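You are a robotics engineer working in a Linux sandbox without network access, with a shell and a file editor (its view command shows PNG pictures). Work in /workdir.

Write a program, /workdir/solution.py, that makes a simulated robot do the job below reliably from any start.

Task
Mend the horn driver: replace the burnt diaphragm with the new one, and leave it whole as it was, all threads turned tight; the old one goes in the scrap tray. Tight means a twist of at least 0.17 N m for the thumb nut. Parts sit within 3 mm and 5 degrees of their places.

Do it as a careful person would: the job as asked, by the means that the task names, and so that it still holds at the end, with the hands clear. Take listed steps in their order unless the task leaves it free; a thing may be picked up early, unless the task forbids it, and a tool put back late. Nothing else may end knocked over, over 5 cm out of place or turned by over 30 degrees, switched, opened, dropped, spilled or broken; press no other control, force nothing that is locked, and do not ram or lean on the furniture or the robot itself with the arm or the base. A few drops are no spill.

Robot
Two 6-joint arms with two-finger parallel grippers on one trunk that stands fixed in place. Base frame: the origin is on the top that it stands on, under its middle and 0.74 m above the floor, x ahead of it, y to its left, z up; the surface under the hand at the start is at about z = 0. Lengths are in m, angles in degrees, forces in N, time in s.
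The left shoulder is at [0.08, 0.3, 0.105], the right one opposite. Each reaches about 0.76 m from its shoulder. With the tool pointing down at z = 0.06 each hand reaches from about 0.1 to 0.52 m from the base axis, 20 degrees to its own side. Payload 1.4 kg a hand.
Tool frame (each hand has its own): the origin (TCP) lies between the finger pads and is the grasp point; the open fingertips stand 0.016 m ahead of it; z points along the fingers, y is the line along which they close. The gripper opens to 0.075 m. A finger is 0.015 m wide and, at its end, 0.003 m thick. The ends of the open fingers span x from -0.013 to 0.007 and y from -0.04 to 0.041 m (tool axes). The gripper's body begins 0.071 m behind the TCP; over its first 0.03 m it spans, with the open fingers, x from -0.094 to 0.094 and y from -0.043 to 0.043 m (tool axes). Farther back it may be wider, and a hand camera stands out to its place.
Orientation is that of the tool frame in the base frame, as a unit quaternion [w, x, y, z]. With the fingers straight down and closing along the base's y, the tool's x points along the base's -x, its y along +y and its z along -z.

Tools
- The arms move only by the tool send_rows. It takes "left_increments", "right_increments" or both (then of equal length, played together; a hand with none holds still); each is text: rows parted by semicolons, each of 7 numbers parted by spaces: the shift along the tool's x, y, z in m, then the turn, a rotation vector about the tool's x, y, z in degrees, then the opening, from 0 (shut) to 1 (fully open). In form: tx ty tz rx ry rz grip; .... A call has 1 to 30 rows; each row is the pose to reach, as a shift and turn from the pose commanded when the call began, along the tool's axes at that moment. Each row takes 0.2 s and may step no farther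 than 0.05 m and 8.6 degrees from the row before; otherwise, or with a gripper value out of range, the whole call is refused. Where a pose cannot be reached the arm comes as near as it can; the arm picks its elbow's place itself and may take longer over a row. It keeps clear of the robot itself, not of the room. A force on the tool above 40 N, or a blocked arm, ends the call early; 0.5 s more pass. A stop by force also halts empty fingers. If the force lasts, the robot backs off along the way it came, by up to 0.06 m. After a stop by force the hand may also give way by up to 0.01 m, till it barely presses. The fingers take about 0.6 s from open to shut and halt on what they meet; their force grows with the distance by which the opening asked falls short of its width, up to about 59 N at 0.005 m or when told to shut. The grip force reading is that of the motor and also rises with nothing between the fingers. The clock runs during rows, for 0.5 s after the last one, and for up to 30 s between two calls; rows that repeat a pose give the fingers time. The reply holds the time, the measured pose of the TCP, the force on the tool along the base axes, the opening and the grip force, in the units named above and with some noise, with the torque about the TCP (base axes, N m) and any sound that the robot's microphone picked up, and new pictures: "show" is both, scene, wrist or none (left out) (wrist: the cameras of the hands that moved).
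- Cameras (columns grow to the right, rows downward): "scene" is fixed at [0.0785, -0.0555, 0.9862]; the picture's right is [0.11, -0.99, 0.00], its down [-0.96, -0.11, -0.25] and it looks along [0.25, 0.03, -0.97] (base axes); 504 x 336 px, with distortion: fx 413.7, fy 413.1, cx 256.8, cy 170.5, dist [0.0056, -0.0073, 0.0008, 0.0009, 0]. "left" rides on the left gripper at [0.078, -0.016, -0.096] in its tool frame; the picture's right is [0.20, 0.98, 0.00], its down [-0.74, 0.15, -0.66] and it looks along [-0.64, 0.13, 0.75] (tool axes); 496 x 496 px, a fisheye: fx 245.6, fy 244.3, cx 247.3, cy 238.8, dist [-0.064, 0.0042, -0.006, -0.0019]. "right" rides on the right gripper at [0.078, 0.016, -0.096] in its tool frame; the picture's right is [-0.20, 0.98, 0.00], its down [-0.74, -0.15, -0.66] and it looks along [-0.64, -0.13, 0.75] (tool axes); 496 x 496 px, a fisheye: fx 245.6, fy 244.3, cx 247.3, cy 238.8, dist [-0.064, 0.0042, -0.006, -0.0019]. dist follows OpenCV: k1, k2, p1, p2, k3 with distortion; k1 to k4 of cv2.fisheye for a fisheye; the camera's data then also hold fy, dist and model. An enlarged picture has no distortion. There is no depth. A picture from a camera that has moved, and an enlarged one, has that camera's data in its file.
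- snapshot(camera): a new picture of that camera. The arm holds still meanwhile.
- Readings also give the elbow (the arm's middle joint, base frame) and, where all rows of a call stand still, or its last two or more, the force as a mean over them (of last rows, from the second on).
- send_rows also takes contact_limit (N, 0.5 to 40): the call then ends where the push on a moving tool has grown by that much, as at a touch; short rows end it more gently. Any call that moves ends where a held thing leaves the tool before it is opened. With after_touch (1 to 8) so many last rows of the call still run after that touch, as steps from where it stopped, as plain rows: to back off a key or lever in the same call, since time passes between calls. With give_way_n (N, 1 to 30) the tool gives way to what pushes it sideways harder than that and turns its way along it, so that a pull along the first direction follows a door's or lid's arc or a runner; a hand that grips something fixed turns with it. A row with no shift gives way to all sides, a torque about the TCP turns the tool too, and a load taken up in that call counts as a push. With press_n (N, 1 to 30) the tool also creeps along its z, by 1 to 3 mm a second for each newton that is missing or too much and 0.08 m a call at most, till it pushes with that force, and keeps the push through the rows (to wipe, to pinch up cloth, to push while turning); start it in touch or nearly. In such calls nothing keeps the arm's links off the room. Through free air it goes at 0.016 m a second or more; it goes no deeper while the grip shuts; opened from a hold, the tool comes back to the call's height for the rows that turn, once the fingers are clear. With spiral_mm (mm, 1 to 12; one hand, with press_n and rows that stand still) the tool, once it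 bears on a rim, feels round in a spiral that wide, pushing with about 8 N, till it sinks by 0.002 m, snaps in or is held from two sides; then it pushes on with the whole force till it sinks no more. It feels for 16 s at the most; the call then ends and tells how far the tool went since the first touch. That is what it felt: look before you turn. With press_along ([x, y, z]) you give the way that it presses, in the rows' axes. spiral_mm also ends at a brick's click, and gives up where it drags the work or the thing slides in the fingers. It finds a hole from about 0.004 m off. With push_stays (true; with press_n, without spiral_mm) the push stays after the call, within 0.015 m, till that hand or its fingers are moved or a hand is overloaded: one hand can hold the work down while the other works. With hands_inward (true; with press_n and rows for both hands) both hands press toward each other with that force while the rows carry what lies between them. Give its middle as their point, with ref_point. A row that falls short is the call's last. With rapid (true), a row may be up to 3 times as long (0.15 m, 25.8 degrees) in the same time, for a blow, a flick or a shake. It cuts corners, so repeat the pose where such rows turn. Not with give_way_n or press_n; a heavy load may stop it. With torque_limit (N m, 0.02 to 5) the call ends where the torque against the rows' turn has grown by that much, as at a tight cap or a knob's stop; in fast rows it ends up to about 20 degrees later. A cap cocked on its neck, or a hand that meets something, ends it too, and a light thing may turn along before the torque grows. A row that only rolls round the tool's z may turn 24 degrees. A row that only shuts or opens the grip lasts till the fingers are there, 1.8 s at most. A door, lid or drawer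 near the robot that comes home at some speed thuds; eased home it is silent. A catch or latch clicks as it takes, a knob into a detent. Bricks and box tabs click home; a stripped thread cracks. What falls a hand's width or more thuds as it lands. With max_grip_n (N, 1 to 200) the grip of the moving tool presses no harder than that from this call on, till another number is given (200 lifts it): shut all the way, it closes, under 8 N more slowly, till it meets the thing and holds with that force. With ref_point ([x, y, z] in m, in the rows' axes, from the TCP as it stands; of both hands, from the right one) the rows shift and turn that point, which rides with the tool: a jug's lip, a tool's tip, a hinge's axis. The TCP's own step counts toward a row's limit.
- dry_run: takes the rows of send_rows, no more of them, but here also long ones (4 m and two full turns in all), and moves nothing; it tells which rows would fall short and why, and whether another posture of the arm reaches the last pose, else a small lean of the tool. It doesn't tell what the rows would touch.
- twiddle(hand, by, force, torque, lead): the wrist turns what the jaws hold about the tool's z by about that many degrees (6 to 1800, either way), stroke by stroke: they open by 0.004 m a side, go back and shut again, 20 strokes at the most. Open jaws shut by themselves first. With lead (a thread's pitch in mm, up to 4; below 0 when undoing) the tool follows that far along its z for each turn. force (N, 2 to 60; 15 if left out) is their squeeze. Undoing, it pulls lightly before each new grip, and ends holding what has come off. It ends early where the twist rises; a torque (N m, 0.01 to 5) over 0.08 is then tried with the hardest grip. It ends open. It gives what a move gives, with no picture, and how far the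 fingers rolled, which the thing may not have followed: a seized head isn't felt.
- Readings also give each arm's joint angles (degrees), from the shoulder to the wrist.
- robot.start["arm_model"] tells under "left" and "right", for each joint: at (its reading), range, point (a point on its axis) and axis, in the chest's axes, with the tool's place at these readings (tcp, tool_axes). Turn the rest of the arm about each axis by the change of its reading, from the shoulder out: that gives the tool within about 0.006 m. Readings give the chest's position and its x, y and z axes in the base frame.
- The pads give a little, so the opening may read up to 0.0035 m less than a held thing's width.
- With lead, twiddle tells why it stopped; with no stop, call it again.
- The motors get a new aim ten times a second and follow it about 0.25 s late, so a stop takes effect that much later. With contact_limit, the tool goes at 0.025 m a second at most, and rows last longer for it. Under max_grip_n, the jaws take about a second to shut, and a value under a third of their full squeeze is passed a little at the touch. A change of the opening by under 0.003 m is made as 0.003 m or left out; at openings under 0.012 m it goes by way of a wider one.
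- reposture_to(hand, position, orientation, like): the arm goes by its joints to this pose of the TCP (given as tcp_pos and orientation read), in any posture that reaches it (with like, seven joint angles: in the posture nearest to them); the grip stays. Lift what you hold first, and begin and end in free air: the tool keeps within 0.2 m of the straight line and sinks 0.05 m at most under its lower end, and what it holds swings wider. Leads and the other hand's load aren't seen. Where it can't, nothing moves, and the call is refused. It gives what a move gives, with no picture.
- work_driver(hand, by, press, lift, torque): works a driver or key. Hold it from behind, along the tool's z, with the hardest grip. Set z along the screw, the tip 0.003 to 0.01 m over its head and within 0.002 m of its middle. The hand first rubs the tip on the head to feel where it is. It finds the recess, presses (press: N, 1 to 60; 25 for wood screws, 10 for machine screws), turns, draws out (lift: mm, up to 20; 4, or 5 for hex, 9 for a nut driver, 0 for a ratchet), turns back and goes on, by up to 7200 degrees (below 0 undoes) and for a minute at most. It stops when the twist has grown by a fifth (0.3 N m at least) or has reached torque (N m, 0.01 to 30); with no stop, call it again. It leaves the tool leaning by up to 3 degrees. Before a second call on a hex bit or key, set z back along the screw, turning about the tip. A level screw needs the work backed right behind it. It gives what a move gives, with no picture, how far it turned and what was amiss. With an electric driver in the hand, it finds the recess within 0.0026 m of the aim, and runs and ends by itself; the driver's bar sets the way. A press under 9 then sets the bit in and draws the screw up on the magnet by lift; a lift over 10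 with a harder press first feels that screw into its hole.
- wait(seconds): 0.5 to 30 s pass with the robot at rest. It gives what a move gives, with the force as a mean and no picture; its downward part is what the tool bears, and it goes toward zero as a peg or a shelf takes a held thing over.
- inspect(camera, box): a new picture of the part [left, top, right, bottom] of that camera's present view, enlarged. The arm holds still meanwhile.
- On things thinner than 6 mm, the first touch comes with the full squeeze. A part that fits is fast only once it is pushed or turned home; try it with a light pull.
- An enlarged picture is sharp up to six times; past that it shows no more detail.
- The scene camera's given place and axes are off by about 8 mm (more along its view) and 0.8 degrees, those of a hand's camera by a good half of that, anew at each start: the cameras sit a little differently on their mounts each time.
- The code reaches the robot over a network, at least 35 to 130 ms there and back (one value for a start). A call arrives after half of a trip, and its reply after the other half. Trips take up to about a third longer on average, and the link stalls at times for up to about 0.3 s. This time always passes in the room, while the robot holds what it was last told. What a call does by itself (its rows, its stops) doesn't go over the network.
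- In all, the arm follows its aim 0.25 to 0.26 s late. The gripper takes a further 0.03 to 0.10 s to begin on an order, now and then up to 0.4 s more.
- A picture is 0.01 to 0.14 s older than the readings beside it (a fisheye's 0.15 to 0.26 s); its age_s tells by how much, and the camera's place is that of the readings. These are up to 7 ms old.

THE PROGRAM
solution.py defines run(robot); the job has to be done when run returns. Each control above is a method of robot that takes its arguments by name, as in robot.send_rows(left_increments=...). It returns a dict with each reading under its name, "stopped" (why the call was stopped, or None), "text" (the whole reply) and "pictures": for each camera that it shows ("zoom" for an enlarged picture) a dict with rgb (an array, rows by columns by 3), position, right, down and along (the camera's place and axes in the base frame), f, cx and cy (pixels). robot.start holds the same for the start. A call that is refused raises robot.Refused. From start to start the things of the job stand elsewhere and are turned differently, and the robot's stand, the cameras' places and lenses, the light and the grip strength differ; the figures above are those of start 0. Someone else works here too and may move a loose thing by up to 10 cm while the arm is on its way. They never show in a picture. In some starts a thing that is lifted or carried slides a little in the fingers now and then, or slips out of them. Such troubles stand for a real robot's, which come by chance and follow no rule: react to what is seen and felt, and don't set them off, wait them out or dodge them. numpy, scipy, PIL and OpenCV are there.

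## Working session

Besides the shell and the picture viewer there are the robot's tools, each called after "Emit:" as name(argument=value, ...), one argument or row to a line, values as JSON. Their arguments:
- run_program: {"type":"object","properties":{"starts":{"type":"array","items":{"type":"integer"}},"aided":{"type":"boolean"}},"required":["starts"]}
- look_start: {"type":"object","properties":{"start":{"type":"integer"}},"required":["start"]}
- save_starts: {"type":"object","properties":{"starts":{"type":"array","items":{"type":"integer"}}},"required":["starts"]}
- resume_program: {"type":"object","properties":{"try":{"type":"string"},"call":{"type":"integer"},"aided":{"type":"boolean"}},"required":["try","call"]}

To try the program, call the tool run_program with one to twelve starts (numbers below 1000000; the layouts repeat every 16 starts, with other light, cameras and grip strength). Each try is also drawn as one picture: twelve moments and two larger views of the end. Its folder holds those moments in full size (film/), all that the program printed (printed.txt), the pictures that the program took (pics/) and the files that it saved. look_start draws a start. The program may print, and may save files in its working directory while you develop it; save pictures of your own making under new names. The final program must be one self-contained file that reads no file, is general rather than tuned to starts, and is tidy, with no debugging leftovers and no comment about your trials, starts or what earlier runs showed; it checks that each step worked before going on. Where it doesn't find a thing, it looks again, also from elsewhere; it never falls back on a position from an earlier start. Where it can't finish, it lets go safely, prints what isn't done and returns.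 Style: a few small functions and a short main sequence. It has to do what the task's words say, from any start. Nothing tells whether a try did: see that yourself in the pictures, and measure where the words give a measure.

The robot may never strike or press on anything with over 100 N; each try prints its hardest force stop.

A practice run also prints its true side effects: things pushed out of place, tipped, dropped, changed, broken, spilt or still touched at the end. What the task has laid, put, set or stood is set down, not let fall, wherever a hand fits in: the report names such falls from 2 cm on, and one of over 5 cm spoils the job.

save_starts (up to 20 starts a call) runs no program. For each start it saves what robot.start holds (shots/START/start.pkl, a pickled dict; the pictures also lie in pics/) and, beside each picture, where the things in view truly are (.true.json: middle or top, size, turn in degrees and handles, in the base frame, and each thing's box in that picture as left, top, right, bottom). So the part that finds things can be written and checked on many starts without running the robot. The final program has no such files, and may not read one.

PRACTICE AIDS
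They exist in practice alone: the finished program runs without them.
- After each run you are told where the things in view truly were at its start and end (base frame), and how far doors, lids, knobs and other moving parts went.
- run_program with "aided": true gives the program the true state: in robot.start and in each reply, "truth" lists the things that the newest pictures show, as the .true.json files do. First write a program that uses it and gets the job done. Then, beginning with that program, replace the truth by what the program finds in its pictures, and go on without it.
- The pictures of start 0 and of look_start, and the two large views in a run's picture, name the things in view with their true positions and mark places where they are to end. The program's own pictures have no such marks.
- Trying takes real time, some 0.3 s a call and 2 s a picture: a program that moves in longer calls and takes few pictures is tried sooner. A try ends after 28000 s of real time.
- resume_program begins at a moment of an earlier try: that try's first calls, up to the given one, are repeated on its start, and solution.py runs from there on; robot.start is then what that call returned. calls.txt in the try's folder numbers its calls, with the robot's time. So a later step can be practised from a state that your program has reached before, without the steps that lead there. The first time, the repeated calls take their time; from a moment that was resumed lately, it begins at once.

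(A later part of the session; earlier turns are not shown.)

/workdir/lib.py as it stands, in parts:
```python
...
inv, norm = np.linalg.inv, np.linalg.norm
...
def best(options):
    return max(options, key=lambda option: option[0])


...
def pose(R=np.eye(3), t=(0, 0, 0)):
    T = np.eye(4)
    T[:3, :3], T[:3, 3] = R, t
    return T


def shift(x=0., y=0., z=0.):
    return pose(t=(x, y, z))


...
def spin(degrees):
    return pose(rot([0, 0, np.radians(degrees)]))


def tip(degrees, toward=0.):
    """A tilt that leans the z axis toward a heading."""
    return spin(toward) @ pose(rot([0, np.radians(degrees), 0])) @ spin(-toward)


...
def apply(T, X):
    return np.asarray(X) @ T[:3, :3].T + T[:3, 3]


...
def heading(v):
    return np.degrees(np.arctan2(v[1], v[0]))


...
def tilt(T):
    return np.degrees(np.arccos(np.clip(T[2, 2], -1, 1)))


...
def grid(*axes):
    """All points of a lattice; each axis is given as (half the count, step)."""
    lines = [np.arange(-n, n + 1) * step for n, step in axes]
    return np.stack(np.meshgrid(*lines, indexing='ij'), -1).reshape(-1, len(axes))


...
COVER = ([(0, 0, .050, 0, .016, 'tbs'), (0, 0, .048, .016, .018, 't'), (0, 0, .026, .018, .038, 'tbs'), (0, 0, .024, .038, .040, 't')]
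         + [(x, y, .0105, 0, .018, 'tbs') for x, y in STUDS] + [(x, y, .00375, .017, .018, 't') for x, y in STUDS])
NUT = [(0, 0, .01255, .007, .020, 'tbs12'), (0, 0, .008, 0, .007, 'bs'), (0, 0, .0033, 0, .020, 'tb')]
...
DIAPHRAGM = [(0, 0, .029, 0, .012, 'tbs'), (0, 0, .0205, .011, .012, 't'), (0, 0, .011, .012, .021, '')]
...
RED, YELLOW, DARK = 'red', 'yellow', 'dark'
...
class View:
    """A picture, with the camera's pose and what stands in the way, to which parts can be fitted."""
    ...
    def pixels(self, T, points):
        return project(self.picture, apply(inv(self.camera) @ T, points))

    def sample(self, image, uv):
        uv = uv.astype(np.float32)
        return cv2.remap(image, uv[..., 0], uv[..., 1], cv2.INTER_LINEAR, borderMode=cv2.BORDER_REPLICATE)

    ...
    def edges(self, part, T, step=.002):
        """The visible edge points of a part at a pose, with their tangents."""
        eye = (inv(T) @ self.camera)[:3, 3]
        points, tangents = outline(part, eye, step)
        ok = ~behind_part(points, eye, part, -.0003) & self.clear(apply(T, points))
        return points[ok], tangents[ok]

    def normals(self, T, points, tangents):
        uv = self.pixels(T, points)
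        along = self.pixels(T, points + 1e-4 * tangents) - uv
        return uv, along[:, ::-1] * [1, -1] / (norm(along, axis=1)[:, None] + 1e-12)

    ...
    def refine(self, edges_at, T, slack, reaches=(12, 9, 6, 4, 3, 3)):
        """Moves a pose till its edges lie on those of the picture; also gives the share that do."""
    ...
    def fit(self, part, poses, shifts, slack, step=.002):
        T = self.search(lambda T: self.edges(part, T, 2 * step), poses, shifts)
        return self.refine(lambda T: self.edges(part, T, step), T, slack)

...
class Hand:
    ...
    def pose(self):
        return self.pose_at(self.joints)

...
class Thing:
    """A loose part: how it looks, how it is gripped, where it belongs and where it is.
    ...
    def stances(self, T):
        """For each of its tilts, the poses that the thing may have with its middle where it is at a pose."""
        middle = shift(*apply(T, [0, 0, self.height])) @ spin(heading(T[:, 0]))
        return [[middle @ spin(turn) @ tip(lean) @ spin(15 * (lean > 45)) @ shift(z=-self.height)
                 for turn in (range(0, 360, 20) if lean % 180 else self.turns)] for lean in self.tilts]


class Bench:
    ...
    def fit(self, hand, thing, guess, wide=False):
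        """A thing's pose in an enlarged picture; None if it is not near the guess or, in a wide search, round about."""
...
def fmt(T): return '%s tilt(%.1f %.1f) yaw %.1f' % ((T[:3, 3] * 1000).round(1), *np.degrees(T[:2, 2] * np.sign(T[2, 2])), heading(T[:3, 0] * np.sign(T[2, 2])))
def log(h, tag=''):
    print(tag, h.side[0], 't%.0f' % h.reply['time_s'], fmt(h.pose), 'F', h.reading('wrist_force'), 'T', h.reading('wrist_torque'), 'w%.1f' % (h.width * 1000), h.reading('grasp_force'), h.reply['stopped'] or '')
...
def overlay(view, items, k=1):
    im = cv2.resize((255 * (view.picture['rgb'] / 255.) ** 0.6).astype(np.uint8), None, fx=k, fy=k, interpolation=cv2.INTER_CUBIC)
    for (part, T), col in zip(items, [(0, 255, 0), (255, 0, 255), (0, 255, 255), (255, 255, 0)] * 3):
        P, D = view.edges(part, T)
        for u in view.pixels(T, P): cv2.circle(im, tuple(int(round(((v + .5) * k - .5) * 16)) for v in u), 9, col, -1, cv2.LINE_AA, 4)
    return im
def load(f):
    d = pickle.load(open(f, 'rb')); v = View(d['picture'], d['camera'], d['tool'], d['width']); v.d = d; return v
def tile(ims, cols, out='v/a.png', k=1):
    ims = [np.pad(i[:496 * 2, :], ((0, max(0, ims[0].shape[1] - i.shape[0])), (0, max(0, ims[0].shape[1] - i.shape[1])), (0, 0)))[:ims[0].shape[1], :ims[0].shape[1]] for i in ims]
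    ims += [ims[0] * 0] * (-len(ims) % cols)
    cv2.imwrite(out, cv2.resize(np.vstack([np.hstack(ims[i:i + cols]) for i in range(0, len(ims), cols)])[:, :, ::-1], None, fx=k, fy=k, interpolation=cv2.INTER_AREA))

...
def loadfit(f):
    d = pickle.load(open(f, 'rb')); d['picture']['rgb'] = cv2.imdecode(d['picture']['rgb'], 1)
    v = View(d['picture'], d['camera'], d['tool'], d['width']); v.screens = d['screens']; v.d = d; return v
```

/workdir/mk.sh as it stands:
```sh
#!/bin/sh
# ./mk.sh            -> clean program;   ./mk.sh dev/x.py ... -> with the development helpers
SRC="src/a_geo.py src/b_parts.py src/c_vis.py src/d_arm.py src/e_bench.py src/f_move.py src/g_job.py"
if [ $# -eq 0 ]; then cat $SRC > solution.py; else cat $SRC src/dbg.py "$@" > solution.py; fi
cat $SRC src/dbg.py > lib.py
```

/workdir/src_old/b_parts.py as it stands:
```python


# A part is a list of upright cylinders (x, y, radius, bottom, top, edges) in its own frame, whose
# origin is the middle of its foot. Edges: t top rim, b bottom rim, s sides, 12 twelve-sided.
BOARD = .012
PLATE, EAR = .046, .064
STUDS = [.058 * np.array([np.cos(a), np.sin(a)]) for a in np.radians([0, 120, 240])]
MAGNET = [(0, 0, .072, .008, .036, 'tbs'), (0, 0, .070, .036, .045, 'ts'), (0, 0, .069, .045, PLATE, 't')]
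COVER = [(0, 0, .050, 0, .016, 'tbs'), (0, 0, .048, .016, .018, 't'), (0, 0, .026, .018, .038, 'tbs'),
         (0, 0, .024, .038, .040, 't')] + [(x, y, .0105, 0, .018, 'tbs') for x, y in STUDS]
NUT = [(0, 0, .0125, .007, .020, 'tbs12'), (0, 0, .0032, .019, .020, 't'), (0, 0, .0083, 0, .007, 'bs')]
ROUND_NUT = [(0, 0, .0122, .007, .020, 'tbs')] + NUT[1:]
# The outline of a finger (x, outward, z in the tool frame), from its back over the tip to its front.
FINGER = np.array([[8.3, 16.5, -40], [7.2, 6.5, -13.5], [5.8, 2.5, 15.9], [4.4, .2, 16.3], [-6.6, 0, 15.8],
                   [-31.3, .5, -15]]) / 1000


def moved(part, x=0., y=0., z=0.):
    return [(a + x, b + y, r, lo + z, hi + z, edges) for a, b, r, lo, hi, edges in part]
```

View /workdir/v/a.png

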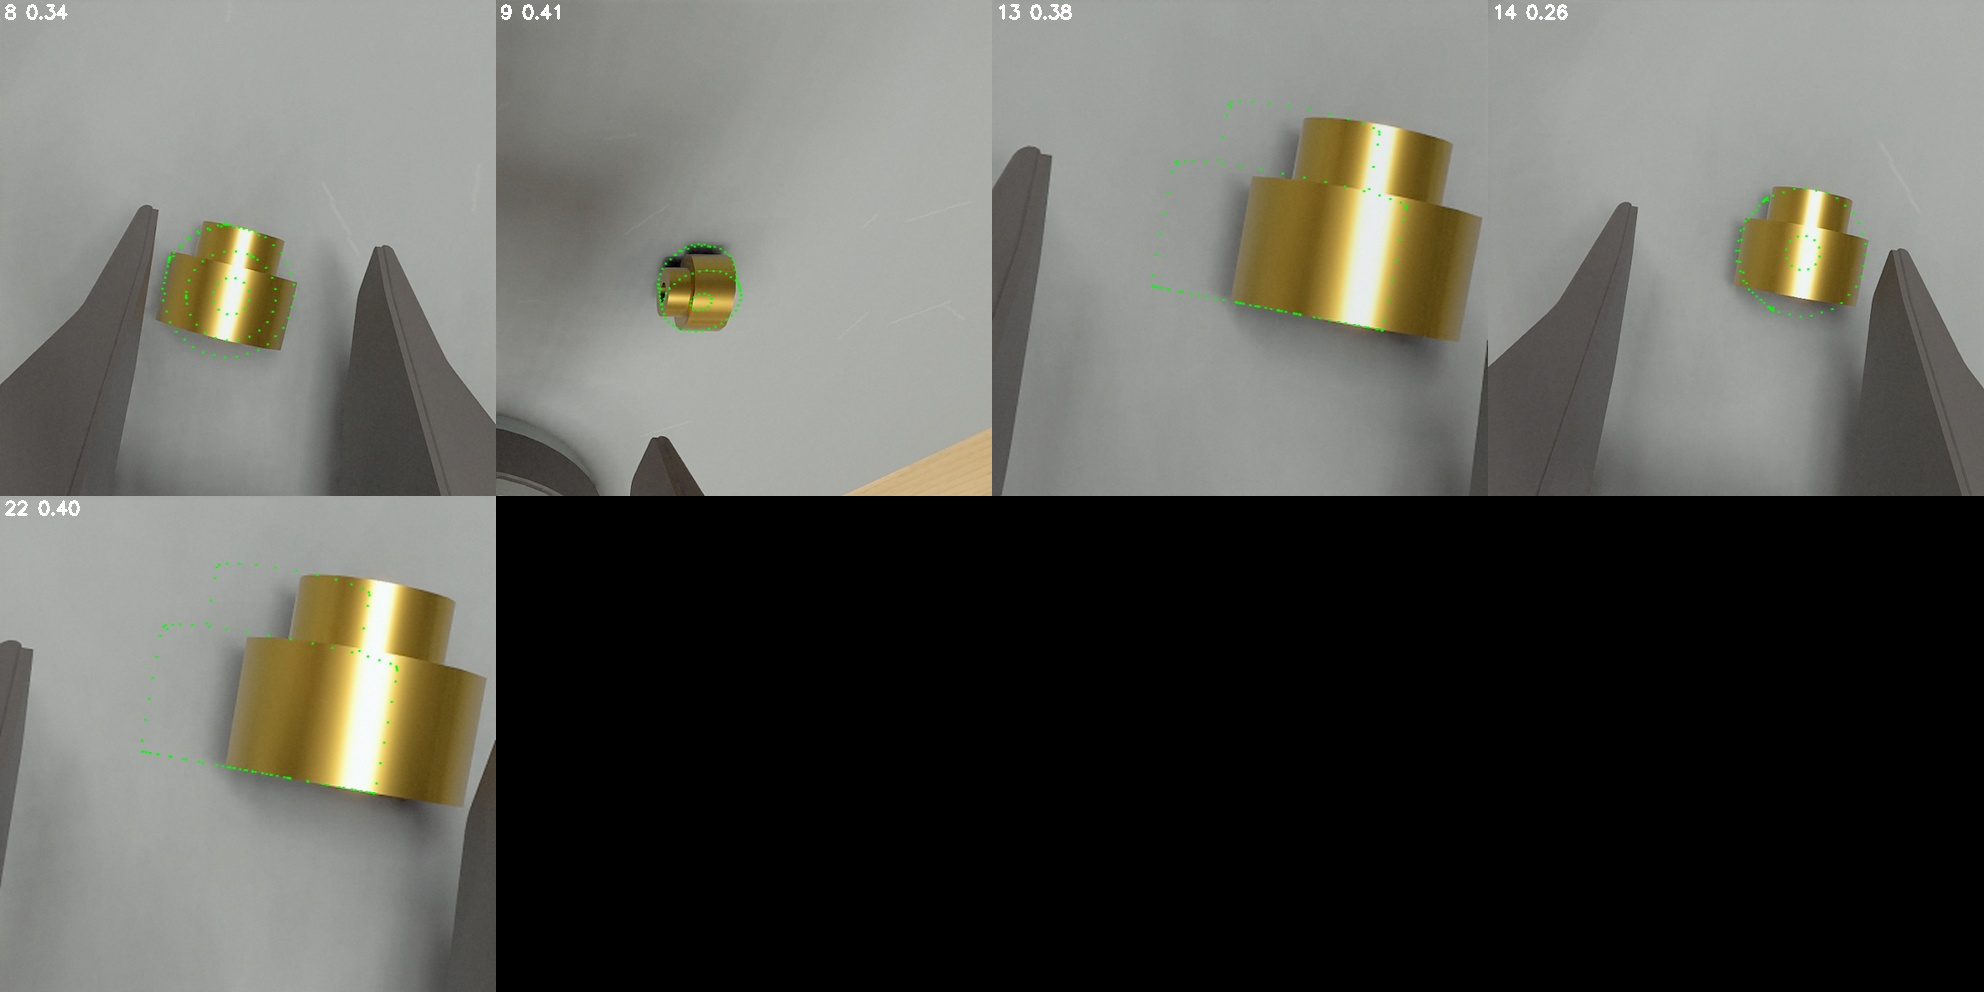

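```bash
cd /workdir && ./mk.sh && cat > t40.py <<'EOF'
from lib import *
import glob, collections
rows=[]
for f in sorted(glob.glob('runs/*/f*.pkl')):
    d=pickle.load(open(f,'rb'))
    p=d['part']; kind={3:'n/r',10:'cover'}.get(len(p),'driver')
    if len(p)==3: kind='nut' if p[0][2]<.02 else 'ring'
    if len(p)==10 and p[0][2]>.06: kind='driver'
    rows.append((f.split('/')[1],kind,d['q']>.55))
c=collections.Counter(rows)
for k in sorted(c): print(k,c[k])
EOF
python3 t40.py; ls runs; du -sh runs; df -h . | tail -1
```

```text
002_start0
003_start0
004_start0
005_start0
007_start0
008_start0
008_start10
008_start5
009_start0
010_start0
011_start0
012_start0
013_start0
014_start0
015_start0
016_start0
017_start0
018_start0
018_start5
019_start0
020_start0
021_start1
021_start10
021_start11
021_start12
021_start2
021_start3
021_start4
021_start5
021_start6
021_start7
021_start8
021_start9
022_start0
022_start10
023_start0
024_start0
025_start0
026_start0
027_start0
028_start0
792M	runs
/dev/vda        252G  2.3G   79G   3% /Traceback (most recent call last):
  File "/workdir/t40.py", line 6, in <module>
    p=d['part']; kind={3:'n/r',10:'cover'}.get(len(p),'driver')
      ~^^^^^^^^
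KeyError: 'part'
```

```bash
cd /workdir && cat > t40.py <<'EOF'
from lib import *
import glob, collections
rows=[]
for f in sorted(glob.glob('runs/*/f*.pkl')):
    d=pickle.load(open(f,'rb'))
    if 'part' not in d: continue
    p=d['part']; kind='driver'
    if len(p)==3: kind='nut' if p[0][2]<.02 else 'ring'
    if len(p)==10 and p[0][2]<.06: kind='cover'
    rows.append((f.split('/')[1],kind,d['q']>.55))
c=collections.Counter(rows)
for k in sorted(c): print(k,c[k])
EOF
python3 t40.py
```

```text
('022_start0', 'cover', True) 4
('022_start0', 'driver', False) 3
('022_start0', 'driver', True) 14
('022_start0', 'nut', True) 12
('022_start0', 'ring', False) 1
('022_start0', 'ring', True) 5
('022_start10', 'cover', True) 4
('022_start10', 'driver', False) 3
('022_start10', 'driver', True) 13
('022_start10', 'nut', True) 12
('022_start10', 'ring', True) 5
('023_start0', 'cover', True) 8
('023_start0', 'driver', False) 8
('023_start0', 'driver', True) 25
('023_start0', 'nut', False) 32
('023_start0', 'nut', True) 24
('023_start0', 'ring', True) 12
('024_start0', 'driver', False) 5
('024_start0', 'driver', True) 19
('024_start0', 'nut', False) 2
('024_start0', 'nut', True) 29
('025_start0', 'driver', False) 31
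('025_start0', 'driver', True) 1
('025_start0', 'nut', True) 36
('027_start0', 'driver', False) 1
('027_start0', 'driver', True) 3
('027_start0', 'nut', False) 7
('027_start0', 'nut', True) 8
('028_start0', 'nut', False) 44
('028_start0', 'nut', True) 9
```

```bash
cd /workdir && cat > t41.py <<'EOF'
from lib import *
import glob
# ground truth for the wide-search test set
out=[]
nut=Thing('n',NUT,YELLOW,.024,.012,None,0,0,range(-15,15,5),(0,58,90,180))
for f in sorted(glob.glob('runs/02[2-8]*/f*.pkl')):
    v=loadfit(f); p=v.d['part']; kind='driver'
    if len(p)==3: kind='nut' if p[0][2]<.02 else 'ring'
    if len(p)==10 and p[0][2]<.06: kind='cover'
    if kind=='driver': continue
    if v.d['q']>.6: out.append((f,kind,v.d['T'],v.d['q']))
for n,src in ((8,4),(13,13),(14,13),(22,22),(24,22),(33,31)):
    f='runs/028_start0/f%03d.pkl'%n; v=loadfit(f); g=loadfit('runs/028_start0/f%03d.pkl'%src).d['T']
    if n==8: g=loadfit('runs/028_start0/f011.pkl').d['T']
    r=[]
    for s in grid((4,.003),(4,.003),(0,1)):
        T,q=v.refine(lambda T:v.edges(NUT,T,.001),pose(t=s)@g,[.01]*3+[.1]*3); r.append((q,T))
    q,T=best(r); print(n,q,fmt(T),tilt(T), (T-g)[:3,3]*1000); out.append((f,'nut',T,q))
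pickle.dump(out,open('wide_set.pkl','wb')); print(len(out))
tile([overlay(loadfit(f),[(NUT,T)]) for f,k,T,q in out[-6:]],3)
EOF
python3 t41.py
```

```text
8 0.75947505235672 [237.3 142.   23.6] tilt(-42.5 -38.3) yaw -42.8 91.78644188744003 [-11.35   4.39  -1.39]
13 0.8104296922683716 [237.9 142.7  23.1] tilt(42.8 38.1) yaw 130.2 89.44657565966754 [-5.25  5.93 -0.36]
14 0.8311097025871277 [237.7 142.9  23.3] tilt(42.8 38.1) yaw 130.7 89.46139724760236 [-5.39  6.09 -0.2 ]
22 0.8901285529136658 [237.7 142.   23.7] tilt(-42.7 -38.2) yaw -47.9 90.11398716424942 [-5.37  6.06  3.88]
24 0.8749503493309021 [237.5 142.1  23.8] tilt(-42.8 -38.1) yaw -48.0 90.15112353943677 [-5.56  6.23  3.92]
33 0.8864141702651978 [237.6 142.3  23. ] tilt(42.7 38.2) yaw 131.1 89.76883683818549 [-6.43  7.21 -1.23]
173
```

View /workdir/v/a.png

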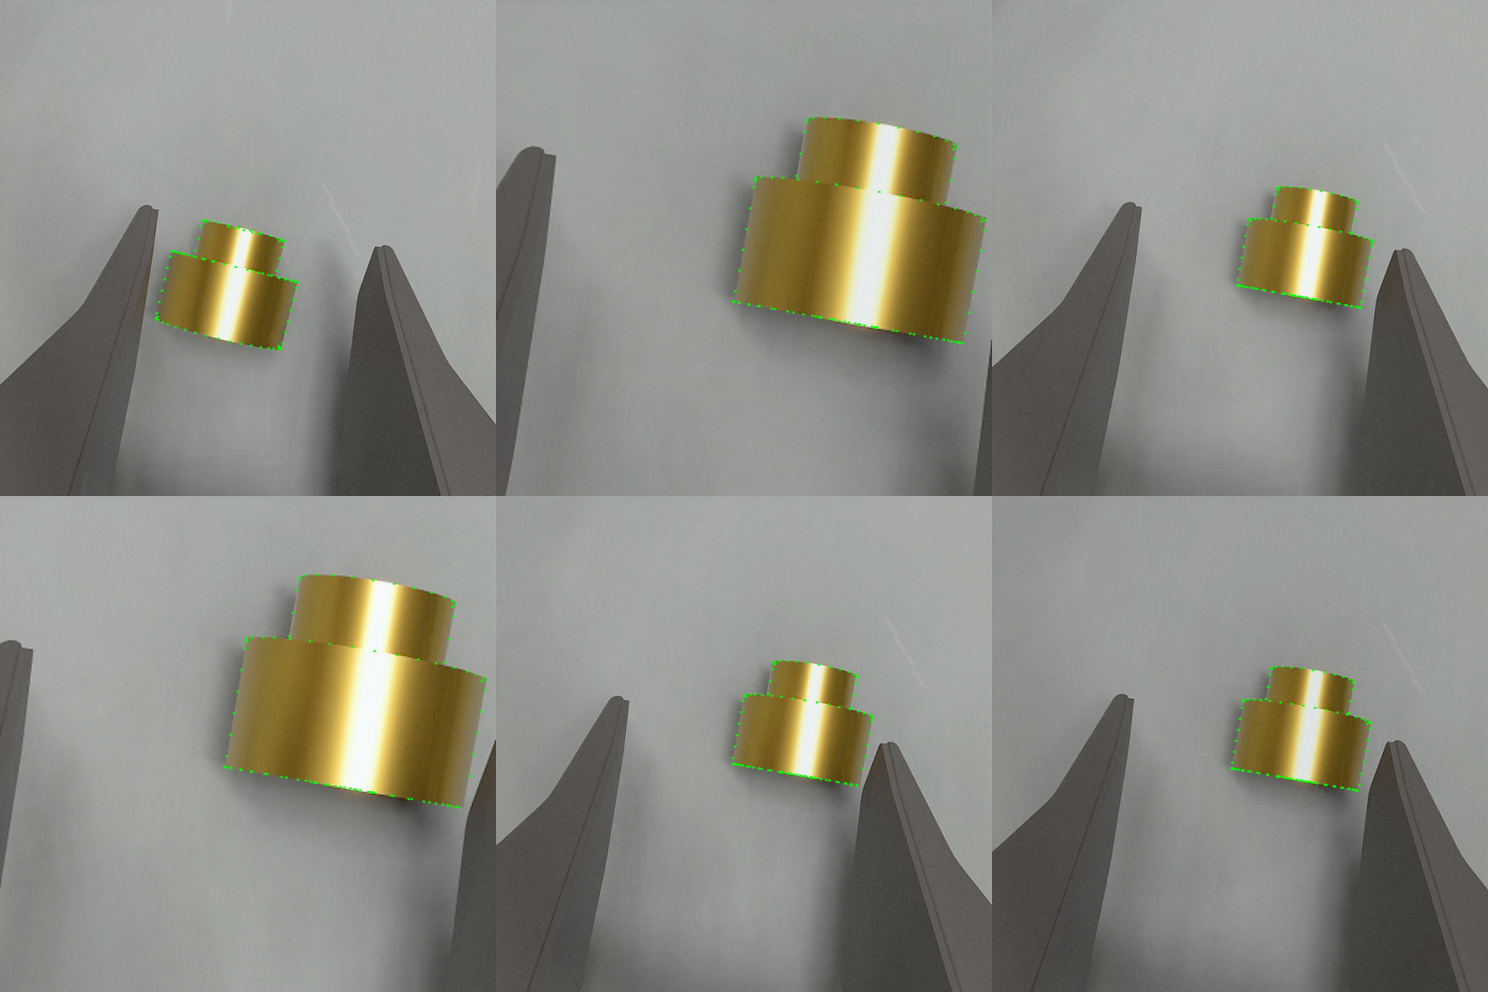

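```bash
cd /workdir && cat > t42.py <<'EOF'
from lib import *
import sys, time
S=pickle.load(open('wide_set.pkl','rb'))
TH={'nut':Thing('n',NUT,YELLOW,.024,.012,None,0,0,range(-15,15,5),(0,58,90,180)),
    'cover':Thing('c',COVER,DARK,.052,.027,turns=range(-56,60,8)),'ring':Thing('r',DIAPHRAGM,RED,.058,.009,tilts=(0,20))}
def make(blurk, dog, k0, tintw=0, scale=True):
    def search(self, edges_at, poses, shifts, blur=2.):
        stepm=np.diff(np.unique(shifts[:,0].round(6))).min()
        px=self.picture['f']*stepm/norm(poses[0][:3,3]-self.camera[:3,3])
        blur=max(2,blurk*px)
        key=(blur,)
        smooth = cv2.GaussianBlur(self.image, (0, 0), blur)
        if dog: smooth=smooth-cv2.GaussianBlur(self.image,(0,0),dog*blur)
        gx, gy = cv2.Sobel(smooth, -1, 1, 0) / 8, cv2.Sobel(smooth, -1, 0, 1) / 8
        xx, yy, xy = (gx * gx).sum(2), (gy * gy).sum(2), (gx * gy).sum(2)
        field = np.dstack([xx - yy, 2 * xy]) / (xx + yy + k0*((2/blur)**2 if scale else 1))[..., None]
        best = (-1., poses[0])
        for T in poses:
            points, tangents = edges_at(T)
            if len(points) >= 12:
                nx, ny = self.normals(T, points, tangents)[1].T
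                found = self.sample(field, self.pixels(np.eye(4), apply(T, points) + shifts[:, None]))
                score = (found * np.c_[nx * nx - ny * ny, 2 * nx * ny]).sum(2).mean(1)
                if score.max() > best[0]:
                    best = (score.max(), pose(t=shifts[score.argmax()]) @ T)
        return best[1]
    return search
V={'old':make(0,0,4),'b.3':make(.3,0,4),'b.3k30':make(.3,0,30),'b.3k100':make(.3,0,100),'k30':make(0,0,30),'b.4k30':make(.4,0,30),'b.3dog':make(.3,3,10), 'b.2k60':make(.2,0,60)}
sel=[s for i,s in enumerate(S) if (s[1]!='nut' and i%2==0) or i%5==0 or i>=len(S)-6 or tilt(s[2])>45]
for name in sys.argv[1:]:
    View.search=V[name]; rng=np.random.default_rng(0); bad=[]; t0=time.time()
    for f,kind,T,q in sel:
        v=loadfit(f); th=TH[kind]
        g=shift(*rng.uniform(-.012,.012,2),rng.uniform(-.003,.003))@T@spin(rng.uniform(0,120))
        if 10<tilt(T)<85: groups=[[shift(*(g-T)[:3,3])@T@spin(a) for a in th.turns]]
        else: groups=th.stances(g)
        sh=grid((9,.0022),(9,.0022),(3,.003)); slack=[.01]*3+[.1,.1,.1 if len(th.turns)>1 else .001]
        s,R=best(v.fit(th.part,p,sh,slack,min(.002,th.radius/15))[::-1] for p in groups)
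        e=norm(apply(R,[0,0,th.height])-apply(T,[0,0,th.height]))*1000; a=np.degrees(np.arccos(np.clip(R[:3,2]@T[:3,2],-1,1)))
        if e>2.5 or a>6 or s<.48: bad.append('%s %s q%.2f s%.2f e%.1f a%.0f'%(f[5:8]+f[-9:-4],kind,q,s,e,a))
    print(name,len(bad),'/',len(sel),'%.0fs'%(time.time()-t0)); print('   '+'\n   '.join(bad))
EOF
(OMP_NUM_THREADS=1 timeout 560 python3 t42.py old b.3 > o1.txt &  OMP_NUM_THREADS=1 timeout 560 python3 t42.py b.3k30 k30 > o2.txt; wait); cat o1.txt o2.txt
```

```text
old 12 / 60 54s
   027/f009 nut q0.63 s0.92 e3.3 a180
   028/f011 nut q0.89 s0.37 e5.4 a96
   028/f020 nut q0.83 s0.63 e6.4 a85
   028/f029 nut q0.82 s0.61 e4.5 a85
   028/f038 nut q0.85 s0.64 e6.0 a85
   028/f047 nut q0.83 s0.53 e1.9 a90
   028/f008 nut q0.76 s0.30 e11.9 a88
   028/f013 nut q0.81 s0.14 e13.5 a86
   028/f014 nut q0.83 s0.23 e2.7 a90
   028/f022 nut q0.89 s0.23 e8.8 a86
   028/f024 nut q0.87 s0.30 e11.6 a90
   028/f033 nut q0.89 s0.32 e24.7 a89
b.3 12 / 60 55s
   027/f009 nut q0.63 s0.92 e3.3 a180
   028/f011 nut q0.89 s0.37 e5.4 a96
   028/f020 nut q0.83 s0.63 e6.4 a85
   028/f029 nut q0.82 s0.61 e4.5 a85
   028/f038 nut q0.85 s0.64 e6.0 a85
   028/f047 nut q0.83 s0.53 e1.9 a90
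   028/f008 nut q0.76 s0.46 e9.7 a89
   028/f013 nut q0.81 s0.22 e19.6 a85
   028/f014 nut q0.83 s0.24 e4.3 a86
   028/f022 nut q0.89 s0.23 e8.9 a86
   028/f024 nut q0.87 s0.39 e26.0 a89
   028/f033 nut q0.89 s0.25 e3.3 a84
b.3k30 11 / 60 57s
   027/f009 nut q0.63 s0.92 e3.3 a180
   028/f011 nut q0.89 s0.37 e5.4 a96
   028/f020 nut q0.83 s0.60 e6.6 a94
   028/f029 nut q0.82 s0.60 e6.3 a95
   028/f038 nut q0.85 s0.64 e6.0 a85
   028/f008 nut q0.76 s0.28 e11.2 a87
   028/f013 nut q0.81 s0.23 e23.0 a90
   028/f014 nut q0.83 s0.26 e5.8 a86
   028/f022 nut q0.89 s0.23 e8.9 a86
   028/f024 nut q0.87 s0.33 e25.2 a89
   028/f033 nut q0.89 s0.32 e24.7 a89
k30 12 / 60 54s
   025/f050 nut q0.68 s0.27 e4.0 a54
   027/f009 nut q0.63 s0.92 e3.3 a180
   028/f011 nut q0.89 s0.37 e5.4 a96
   028/f020 nut q0.83 s0.60 e6.6 a94
   028/f029 nut q0.82 s0.60 e6.3 a95
   028/f038 nut q0.85 s0.64 e6.0 a85
   028/f008 nut q0.76 s0.32 e20.0 a90
   028/f013 nut q0.81 s0.20 e18.2 a89
   028/f014 nut q0.83 s0.30 e9.9 a86
   028/f022 nut q0.89 s0.23 e8.8 a86
   028/f024 nut q0.87 s0.30 e11.6 a90
   028/f033 nut q0.89 s0.32 e24.7 a89
```

```bash
cd /workdir && cat > t43.py <<'EOF'
from lib import *
S=pickle.load(open('wide_set.pkl','rb'))
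th=Thing('n',NUT,YELLOW,.024,.012,None,0,0,range(-15,15,5),(0,58,90,180))
ims=[]
for f,kind,T,q in [s for s in S if '028' in s[0] and s[0][-7:-4] in ('011','020','014','008')]:
    v=loadfit(f); g=shift(.005,-.004,0)@T@spin(40)
    P=th.stances(g)[2]
    sh=grid((9,.0022),(9,.0022),(3,.003))
    R=v.search(lambda T:v.edges(NUT,T,.0017),P,sh)
    R2,s=v.refine(lambda T:v.edges(NUT,T,.00085),R,[.01]*3+[.1]*3)
    print(f,fmt(T),'|',fmt(R),tilt(R),'|',s,fmt(R2), [int(heading(p[:,2])) for p in P][:3], heading(T[:,2]), heading(R[:,2]))
    ims.append(overlay(v,[(NUT,R),(NUT,R2)]))
tile(ims,4)
EOF
python3 t43.py
```

```text
runs/028_start0/f011.pkl [248.6 137.6  25. ] tilt(42.4 38.5) yaw 131.1 | [259.9 142.6  34.1] tilt(-50.6 26.9) yaw -118.0 90.0 | 0.35880398750305176 [267.1 139.9  22.3] tilt(-49.8 27.9) yaw -142.3 [132, 152, 172] 42.25577596164056 152.0260039131109
runs/028_start0/f020.pkl [249.3 140.4  19.9] tilt(-42.7 -38.2) yaw -46.6 | [271.2 135.5  10.8] tilt(-38.4 42.5) yaw -137.9 90.0 | 0.6089191436767578 [271.5 135.6  17. ] tilt(41.3 -39.7) yaw 55.0 [132, 152, 172] 41.82059644782993 132.11972688323092
runs/028_start0/f008.pkl [237.3 142.   23.6] tilt(-42.5 -38.3) yaw -42.8 | [245.2 154.7  14.2] tilt(39.2 -41.8) yaw 43.1 90.0 | 0.2807614207267761 [244.9 154.8   5.3] tilt(-38.0 42.7) yaw -125.5 [133, 153, 173] 42.02853034223855 -46.89596678593694
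runs/028_start0/f014.pkl [237.7 142.9  23.3] tilt(42.8 38.1) yaw 130.7 | [230.6 162.4  14.4] tilt(37.9 -43.0) yaw 41.4 90.0 | 0.28843528032302856 [230.8 162.4  14.2] tilt(-38.8 42.1) yaw -130.5 [131, 151, 171] 41.63856046822882 -48.56929325248571
```

View /workdir/v/a.png

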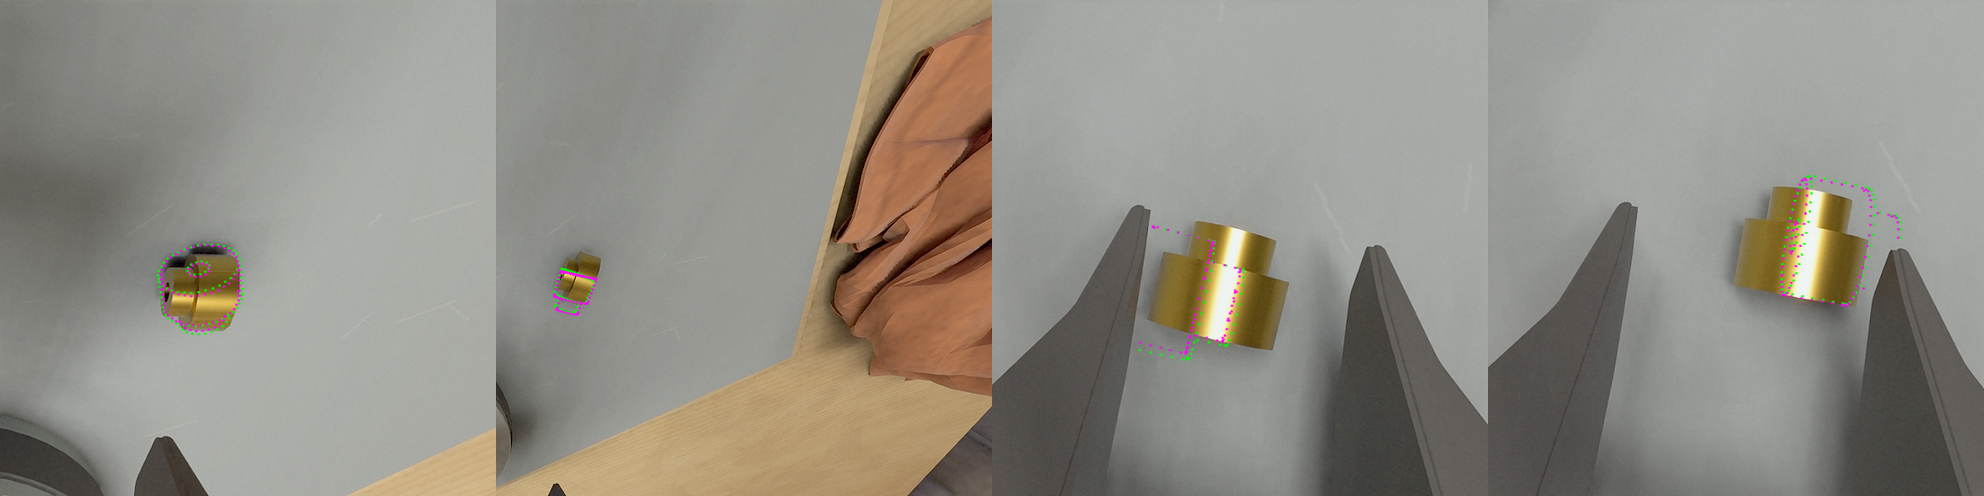

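```bash
cd /workdir && cat > t44.py <<'EOF'
from lib import *
import sys, time
S=pickle.load(open('wide_set.pkl','rb'))
TH={'nut':Thing('n',NUT,YELLOW,.024,.012,None,0,0,range(-15,15,5),(0,58,90,180)),
    'cover':Thing('c',COVER,DARK,.052,.027,turns=range(-56,60,8)),'ring':Thing('r',DIAPHRAGM,RED,.058,.009,tilts=(0,20))}
def make(blurk, k0, wt, total, top):
    def cands(self, edges_at, poses, shifts):
        stepm=np.diff(np.unique(shifts[:,0].round(6))).min()
        px=self.picture['f']*stepm/norm(poses[0][:3,3]-self.camera[:3,3])
        blur=max(2,blurk*px)
        smooth = cv2.GaussianBlur(self.image, (0, 0), blur)
        gx, gy = cv2.Sobel(smooth, -1, 1, 0) / 8, cv2.Sobel(smooth, -1, 0, 1) / 8
        xx, yy, xy = (gx * gx).sum(2), (gy * gy).sum(2), (gx * gy).sum(2)
        field = np.dstack([xx - yy, 2 * xy]) / (xx + yy + k0*(2/blur)**2)[..., None]
        out = []
        for T in poses:
            points, tangents = edges_at(T)
            if len(points) >= 12:
                nx, ny = self.normals(T, points, tangents)[1].T
                w=norm(self.pixels(T,points+1e-4*tangents)-self.pixels(T,points),axis=1) if wt else np.ones(len(nx))
                found = self.sample(field, self.pixels(np.eye(4), apply(T, points) + shifts[:, None]))
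                score = (found * np.c_[nx * nx - ny * ny, 2 * nx * ny]).sum(2)@w/w.sum()**(1-total)
                out.append((score.max(), pose(t=shifts[score.argmax()]) @ T))
        return [T for s,T in sorted(out,key=lambda o:-o[0])[:top]] or poses[:1]
    def fit(self, part, poses, shifts, slack, step=.002):
        return max((self.refine(lambda T: self.edges(part, T, step), T, slack) for T in cands(self,lambda T: self.edges(part, T, 2 * step), poses, shifts)),key=lambda r:r[1])
    return fit
sel=[s for i,s in enumerate(S) if (s[1]!='nut' and i%2==0) or i%5==0 or i>=len(S)-6 or tilt(s[2])>45]
for name in sys.argv[1:]:
    View.fit=make(*eval(name)); rng=np.random.default_rng(0); bad=[]; t0=time.time()
    for f,kind,T,q in sel:
        v=loadfit(f); th=TH[kind]
        g=shift(*rng.uniform(-.012,.012,2),rng.uniform(-.003,.003))@T@spin(rng.uniform(0,120))
        if 10<tilt(T)<85: groups=[[shift(*(g-T)[:3,3])@T@spin(a) for a in th.turns]]
        else: groups=th.stances(g)
        sh=grid((9,.0022),(9,.0022),(3,.003)); slack=[.01]*3+[.1,.1,.1 if len(th.turns)>1 else .001]
        s,R=best(v.fit(th.part,p,sh,slack,min(.002,th.radius/15))[::-1] for p in groups)
        e=norm(apply(R,[0,0,th.height])-apply(T,[0,0,th.height]))*1000; a=np.degrees(np.arccos(np.clip(R[:3,2]@T[:3,2],-1,1)))
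        if e>2.5 or a>6 or s<.48: bad.append('%s %s q%.2f s%.2f e%.1f a%.0f'%(f[5:8]+f[-9:-4],kind,q,s,e,a))
    print(name,len(bad),'/',len(sel),'%.0fs'%(time.time()-t0)); print('   '+'\n   '.join(bad),flush=True)
EOF
export OMP_NUM_THREADS=1; (timeout 560 python3 t44.py 0,4,1,0,1 0,4,0,0,18 0,4,1,.5,1 > o1.txt &  timeout 560 python3 t44.py .3,20,1,.5,1 .3,20,1,.5,4 0,4,1,.5,4 > o2.txt; wait); cat o1.txt o2.txt
```

```text
0,4,1,0,1 12 / 60 55s
   027/f009 nut q0.63 s0.92 e3.3 a180
   028/f011 nut q0.89 s0.37 e5.4 a96
   028/f020 nut q0.83 s0.60 e4.7 a90
   028/f029 nut q0.82 s0.63 e7.0 a85
   028/f038 nut q0.85 s0.54 e3.1 a88
   028/f047 nut q0.83 s0.51 e4.1 a89
   028/f008 nut q0.76 s0.43 e10.6 a91
   028/f013 nut q0.81 s0.26 e12.0 a89
   028/f014 nut q0.83 s0.21 e4.4 a90
   028/f022 nut q0.89 s0.20 e5.0 a90
   028/f024 nut q0.87 s0.29 e8.9 a87
   028/f033 nut q0.89 s0.23 e14.7 a88
0,4,0,0,18 3 / 60 132s
   027/f009 nut q0.63 s0.94 e3.2 a180
   028/f008 nut q0.76 s0.42 e4.6 a87
   028/f022 nut q0.89 s0.61 e7.5 a0
0,4,1,.5,1 12 / 60 56s
   027/f009 nut q0.63 s0.92 e3.3 a180
   028/f011 nut q0.89 s0.37 e5.4 a96
   028/f020 nut q0.83 s0.60 e4.7 a90
   028/f029 nut q0.82 s0.63 e7.0 a85
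   028/f038 nut q0.85 s0.54 e3.1 a88
   028/f047 nut q0.83 s0.51 e4.1 a89
   028/f008 nut q0.76 s0.43 e10.6 a91
   028/f013 nut q0.81 s0.26 e12.0 a89
   028/f014 nut q0.83 s0.27 e4.9 a88
   028/f022 nut q0.89 s0.20 e5.0 a90
   028/f024 nut q0.87 s0.29 e8.9 a87
   028/f033 nut q0.89 s0.30 e9.7 a86
.3,20,1,.5,1 12 / 60 55s
   022/f006 ring q0.95 s0.91 e2.0 a15
   027/f009 nut q0.63 s0.92 e3.3 a180
   028/f011 nut q0.89 s0.37 e5.4 a96
   028/f020 nut q0.83 s0.61 e6.9 a94
   028/f029 nut q0.82 s0.60 e6.3 a95
   028/f038 nut q0.85 s0.51 e2.7 a103
   028/f008 nut q0.76 s0.43 e10.6 a91
   028/f013 nut q0.81 s0.23 e17.5 a90
   028/f014 nut q0.83 s0.27 e4.9 a88
   028/f022 nut q0.89 s0.23 e8.9 a86
   028/f024 nut q0.87 s0.29 e8.9 a87
   028/f033 nut q0.89 s0.31 e9.6 a86
.3,20,1,.5,4 8 / 60 76s
   022/f006 ring q0.95 s0.91 e2.0 a15
   027/f009 nut q0.63 s0.93 e3.3 a180
   028/f008 nut q0.76 s0.43 e10.6 a91
   028/f013 nut q0.81 s0.25 e15.5 a83
   028/f014 nut q0.83 s0.34 e3.4 a84
   028/f022 nut q0.89 s0.23 e8.9 a86
   028/f024 nut q0.87 s0.29 e8.9 a87
   028/f033 nut q0.89 s0.31 e16.4 a90
0,4,1,.5,4 7 / 60 73s
   027/f009 nut q0.63 s0.93 e3.3 a180
   028/f008 nut q0.76 s0.43 e10.6 a91
   028/f013 nut q0.81 s0.26 e12.0 a89
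   028/f014 nut q0.83 s0.36 e3.3 a83
   028/f022 nut q0.89 s0.23 e8.8 a86
   028/f024 nut q0.87 s0.29 e8.9 a87
   028/f033 nut q0.89 s0.30 e9.7 a86
```

```bash
cd /workdir && python3 - <<'EOF'
s=open('t44.py').read()
s=s.replace("def make(blurk, k0, wt, total, top):","def make(blurk, k0, wt, total, top, fine=1., lo=8):")
s=s.replace("smooth = cv2.GaussianBlur(self.image, (0, 0), blur)","smooth = cv2.GaussianBlur(self.image, (0, 0), fine)")
s=s.replace("(xx + yy + k0*(2/blur)**2)[..., None]","(xx + yy + k0)[..., None]\n        thin=cv2.Canny(np.uint8(smooth.clip(0,255)),lo,lo*2,L2gradient=True)>0\n        field=cv2.GaussianBlur(field*thin[...,None],(0,0),blur)")
open('t45.py','w').write(s)
EOF
export OMP_NUM_THREADS=1; (timeout 560 python3 t45.py .3,20,1,0,1 .3,20,0,0,1 .5,20,1,0,1 > o1.txt &  timeout 560 python3 t45.py .4,100,1,0,1 .4,4,1,0,1 .4,20,1,.5,1 > o2.txt; wait); cat o1.txt o2.txt
```

```text
.3,20,1,0,1 9 / 60 56s
   022/f006 ring q0.95 s0.87 e1.2 a18
   027/f009 nut q0.63 s0.92 e3.3 a180
   028/f011 nut q0.89 s0.49 e3.4 a6
   028/f008 nut q0.76 s0.44 e10.4 a90
   028/f013 nut q0.81 s0.24 e5.3 a88
   028/f014 nut q0.83 s0.36 e3.3 a83
   028/f022 nut q0.89 s0.23 e8.8 a86
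   028/f024 nut q0.87 s0.28 e9.2 a86
   028/f033 nut q0.89 s0.30 e9.7 a86
.3,20,0,0,1 8 / 60 56s
   027/f009 nut q0.63 s0.92 e3.3 a180
   028/f011 nut q0.89 s0.43 e1.6 a109
   028/f008 nut q0.76 s0.46 e9.7 a89
   028/f013 nut q0.81 s0.27 e5.3 a90
   028/f014 nut q0.83 s0.36 e3.3 a83
   028/f022 nut q0.89 s0.27 e11.4 a90
   028/f024 nut q0.87 s0.28 e9.2 a86
   028/f033 nut q0.89 s0.48 e5.9 a180
.5,20,1,0,1 9 / 60 57s
   022/f006 ring q0.95 s0.87 e1.2 a18
   027/f009 nut q0.63 s0.92 e3.3 a180
   028/f002 nut q0.81 s0.21 e12.9 a93
   028/f008 nut q0.76 s0.46 e9.7 a89
   028/f013 nut q0.81 s0.24 e5.3 a88
   028/f014 nut q0.83 s0.32 e9.4 a88
   028/f022 nut q0.89 s0.23 e8.8 a86
   028/f024 nut q0.87 s0.31 e25.5 a88
   028/f033 nut q0.89 s0.30 e9.7 a86
.4,100,1,0,1 8 / 60 57s
   022/f006 ring q0.95 s0.87 e1.2 a18
   027/f009 nut q0.63 s0.92 e3.3 a180
   028/f008 nut q0.76 s0.46 e9.7 a89
   028/f013 nut q0.81 s0.23 e17.5 a90
   028/f014 nut q0.83 s0.31 e10.3 a86
   028/f022 nut q0.89 s0.20 e4.8 a86
   028/f024 nut q0.87 s0.31 e25.5 a88
   028/f033 nut q0.89 s0.32 e24.7 a89
.4,4,1,0,1 8 / 60 57s
   027/f009 nut q0.63 s0.92 e3.3 a180
   028/f011 nut q0.89 s0.49 e3.4 a6
   028/f008 nut q0.76 s0.46 e9.7 a89
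   028/f013 nut q0.81 s0.26 e7.6 a90
   028/f014 nut q0.83 s0.35 e3.3 a83
   028/f022 nut q0.89 s0.18 e4.2 a90
   028/f024 nut q0.87 s0.28 e9.2 a86
   028/f033 nut q0.89 s0.30 e9.7 a86
.4,20,1,.5,1 8 / 60 57s
   022/f006 ring q0.95 s0.91 e2.0 a15
   027/f009 nut q0.63 s0.92 e3.3 a180
   028/f008 nut q0.76 s0.46 e9.7 a89
   028/f013 nut q0.81 s0.24 e5.3 a88
   028/f014 nut q0.83 s0.35 e3.3 a83
   028/f022 nut q0.89 s0.23 e8.8 a86
   028/f024 nut q0.87 s0.28 e9.2 a86
   028/f033 nut q0.89 s0.30 e9.7 a86
```

```bash
cd /workdir && cat > t46.py <<'EOF'
from lib import *
import sys, time
S=pickle.load(open('wide_set.pkl','rb'))
TH={'nut':Thing('n',NUT,YELLOW,.024,.012,None,0,0,range(-15,15,5),(0,58,90,180)),
    'cover':Thing('c',COVER,DARK,.052,.027,turns=range(-56,60,8)),'ring':Thing('r',DIAPHRAGM,RED,.058,.009,tilts=(0,20))}
def make(blurk, k0, wt, tw, hs, top=1):
    def stances(self, T):
        middle = shift(*apply(T, [0, 0, self.height])) @ spin(heading(T[:, 0]))
        return [[middle @ spin(turn) @ tip(lean) @ spin(15 * (lean > 45)) @ shift(z=-self.height)
                 for turn in (np.arange(0, 360, hs)+hs/2+90 if lean % 180 else self.turns)] for lean in self.tilts]
    Thing.stances=stances
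    def cands(self, edges_at, poses, shifts):
        stepm=np.diff(np.unique(shifts[:,0].round(6))).min()
        px=self.picture['f']*stepm/norm(poses[0][:3,3]-self.camera[:3,3])
        blur=max(2,blurk*px)
        smooth = cv2.GaussianBlur(self.image, (0, 0), blur)
        gx, gy = cv2.Sobel(smooth, -1, 1, 0) / 8, cv2.Sobel(smooth, -1, 0, 1) / 8
        xx, yy, xy = (gx * gx).sum(2), (gy * gy).sum(2), (gx * gy).sum(2)
        field = np.dstack([xx - yy, 2 * xy]) / (xx + yy + k0*(2/blur)**2)[..., None]
        r,g,b=np.moveaxis(smooth**2,-1,0); light=r+g+b
        tint={RED: (r + b - 2 * g) / light, YELLOW: (g - b) / light, DARK: -np.log(light) / 4}[self.tint]
        tint=cv2.dilate(tint,np.ones((11,11)))
        field=np.dstack([field,tint])
        out = []
        for T in poses:
            points, tangents = edges_at(T)
            if len(points) >= 12:
                nx, ny = self.normals(T, points, tangents)[1].T
                w=norm(self.pixels(T,points+1e-4*tangents)-self.pixels(T,points),axis=1) if wt else np.ones(len(nx))
                found = self.sample(field, self.pixels(np.eye(4), apply(T, points) + shifts[:, None]))
                score = (found * np.c_[nx * nx - ny * ny, 2 * nx * ny, nx*0+tw]).sum(2)@w/w.sum()
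                out.append((score.max(), pose(t=shifts[score.argmax()]) @ T))
        return [T for s,T in sorted(out,key=lambda o:-o[0])[:top]] or poses[:1]
    def fit(self, part, poses, shifts, slack, step=.002):
        return max((self.refine(lambda T: self.edges(part, T, step), T, slack) for T in cands(self,lambda T: self.edges(part, T, 2 * step), poses, shifts)),key=lambda r:r[1])
    return fit
sel=[s for i,s in enumerate(S) if (s[1]!='nut' and i%2==0) or i%5==0 or i>=len(S)-6 or tilt(s[2])>45]
for name in sys.argv[1:]:
    View.fit=make(*eval(name)); rng=np.random.default_rng(0); bad=[]; t0=time.time()
    for f,kind,T,q in sel:
        v=loadfit(f); th=TH[kind]; v.tint=th.tint
        g=shift(*rng.uniform(-.012,.012,2),rng.uniform(-.003,.003))@T@spin(rng.uniform(0,120))
        if 10<tilt(T)<85: groups=[[shift(*(g-T)[:3,3])@T@spin(a) for a in th.turns]]
        else: groups=th.stances(g)
        sh=grid((9,.0022),(9,.0022),(3,.003)); slack=[.01]*3+[.1,.1,.1 if len(th.turns)>1 else .001]
        s,R=best(v.fit(th.part,p,sh,slack,min(.002,th.radius/15))[::-1] for p in groups)
        e=norm(apply(R,[0,0,th.height])-apply(T,[0,0,th.height]))*1000; a=np.degrees(np.arccos(np.clip(R[:3,2]@T[:3,2],-1,1)))
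        if e>2.5 or a>6 or s<.48: bad.append('%s %s q%.2f s%.2f e%.1f a%.0f'%(f[5:8]+f[-9:-4],kind,q,s,e,a))
    print(name,len(bad),'/',len(sel),'%.0fs'%(time.time()-t0)); print('   '+'\n   '.join(bad),flush=True)
EOF
export OMP_NUM_THREADS=1; (timeout 560 python3 t46.py 0,4,0,3,20 0,4,0,3,10 0,4,0,0,10 > o1.txt &  timeout 560 python3 t46.py .3,20,1,3,10 0,4,1,6,10 0,30,0,3,10,3 > o2.txt; wait); cat o1.txt o2.txt
```

```text
0,4,0,3,20 12 / 60 55s
   027/f009 nut q0.63 s0.92 e3.3 a180
   028/f011 nut q0.89 s0.43 e1.6 a109
   028/f020 nut q0.83 s0.56 e5.2 a91
   028/f029 nut q0.82 s0.63 e7.0 a85
   028/f038 nut q0.85 s0.49 e12.4 a91
   028/f047 nut q0.83 s0.53 e2.7 a90
   028/f008 nut q0.76 s0.26 e7.5 a90
   028/f013 nut q0.81 s0.23 e10.1 a90
   028/f014 nut q0.83 s0.20 e15.2 a105
   028/f022 nut q0.89 s0.17 e10.0 a89
   028/f024 nut q0.87 s0.45 e17.5 a90
   028/f033 nut q0.89 s0.37 e11.6 a90
0,4,0,3,10 6 / 60 83s
   027/f009 nut q0.63 s0.92 e3.3 a180
   028/f038 nut q0.85 s0.62 e8.0 a85
   028/f008 nut q0.76 s0.29 e13.3 a91
   028/f013 nut q0.81 s0.18 e15.1 a94
   028/f014 nut q0.83 s0.25 e14.1 a103
   028/f022 nut q0.89 s0.26 e11.5 a87
0,4,0,0,10 8 / 60 82s
   027/f009 nut q0.63 s0.92 e3.3 a180
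   028/f011 nut q0.89 s0.42 e2.8 a110
   028/f008 nut q0.76 s0.33 e10.1 a94
   028/f013 nut q0.81 s0.19 e12.9 a87
   028/f014 nut q0.83 s0.23 e2.1 a92
   028/f022 nut q0.89 s0.26 e11.5 a87
   028/f024 nut q0.87 s0.31 e9.8 a85
   028/f033 nut q0.89 s0.31 e9.5 a85
.3,20,1,3,10 10 / 60 86s
   022/f006 ring q0.95 s0.89 e2.1 a16
   027/f009 nut q0.63 s0.92 e3.3 a180
   028/f020 nut q0.83 s0.54 e5.9 a91
   028/f029 nut q0.82 s0.50 e5.1 a90
   028/f038 nut q0.85 s0.51 e5.0 a90
   028/f047 nut q0.83 s0.53 e5.7 a89
   028/f008 nut q0.76 s0.26 e18.3 a93
   028/f013 nut q0.81 s0.25 e15.5 a83
   028/f014 nut q0.83 s0.25 e14.1 a103
   028/f022 nut q0.89 s0.18 e12.0 a88
0,4,1,6,10 10 / 60 85s
   022/f006 ring q0.95 s0.89 e2.1 a16
   027/f009 nut q0.63 s0.92 e3.3 a180
   028/f002 nut q0.81 s0.29 e10.3 a3
   028/f020 nut q0.83 s0.54 e5.9 a91
   028/f029 nut q0.82 s0.50 e5.1 a90
   028/f038 nut q0.85 s0.49 e12.4 a91
   028/f047 nut q0.83 s0.54 e8.5 a89
   028/f008 nut q0.76 s0.43 e4.7 a87
   028/f013 nut q0.81 s0.17 e15.3 a103
   028/f014 nut q0.83 s0.25 e14.1 a103
0,30,0,3,10,3 2 / 60 93s
   027/f009 nut q0.63 s0.93 e3.3 a180
   028/f002 nut q0.81 s0.29 e13.0 a2
```

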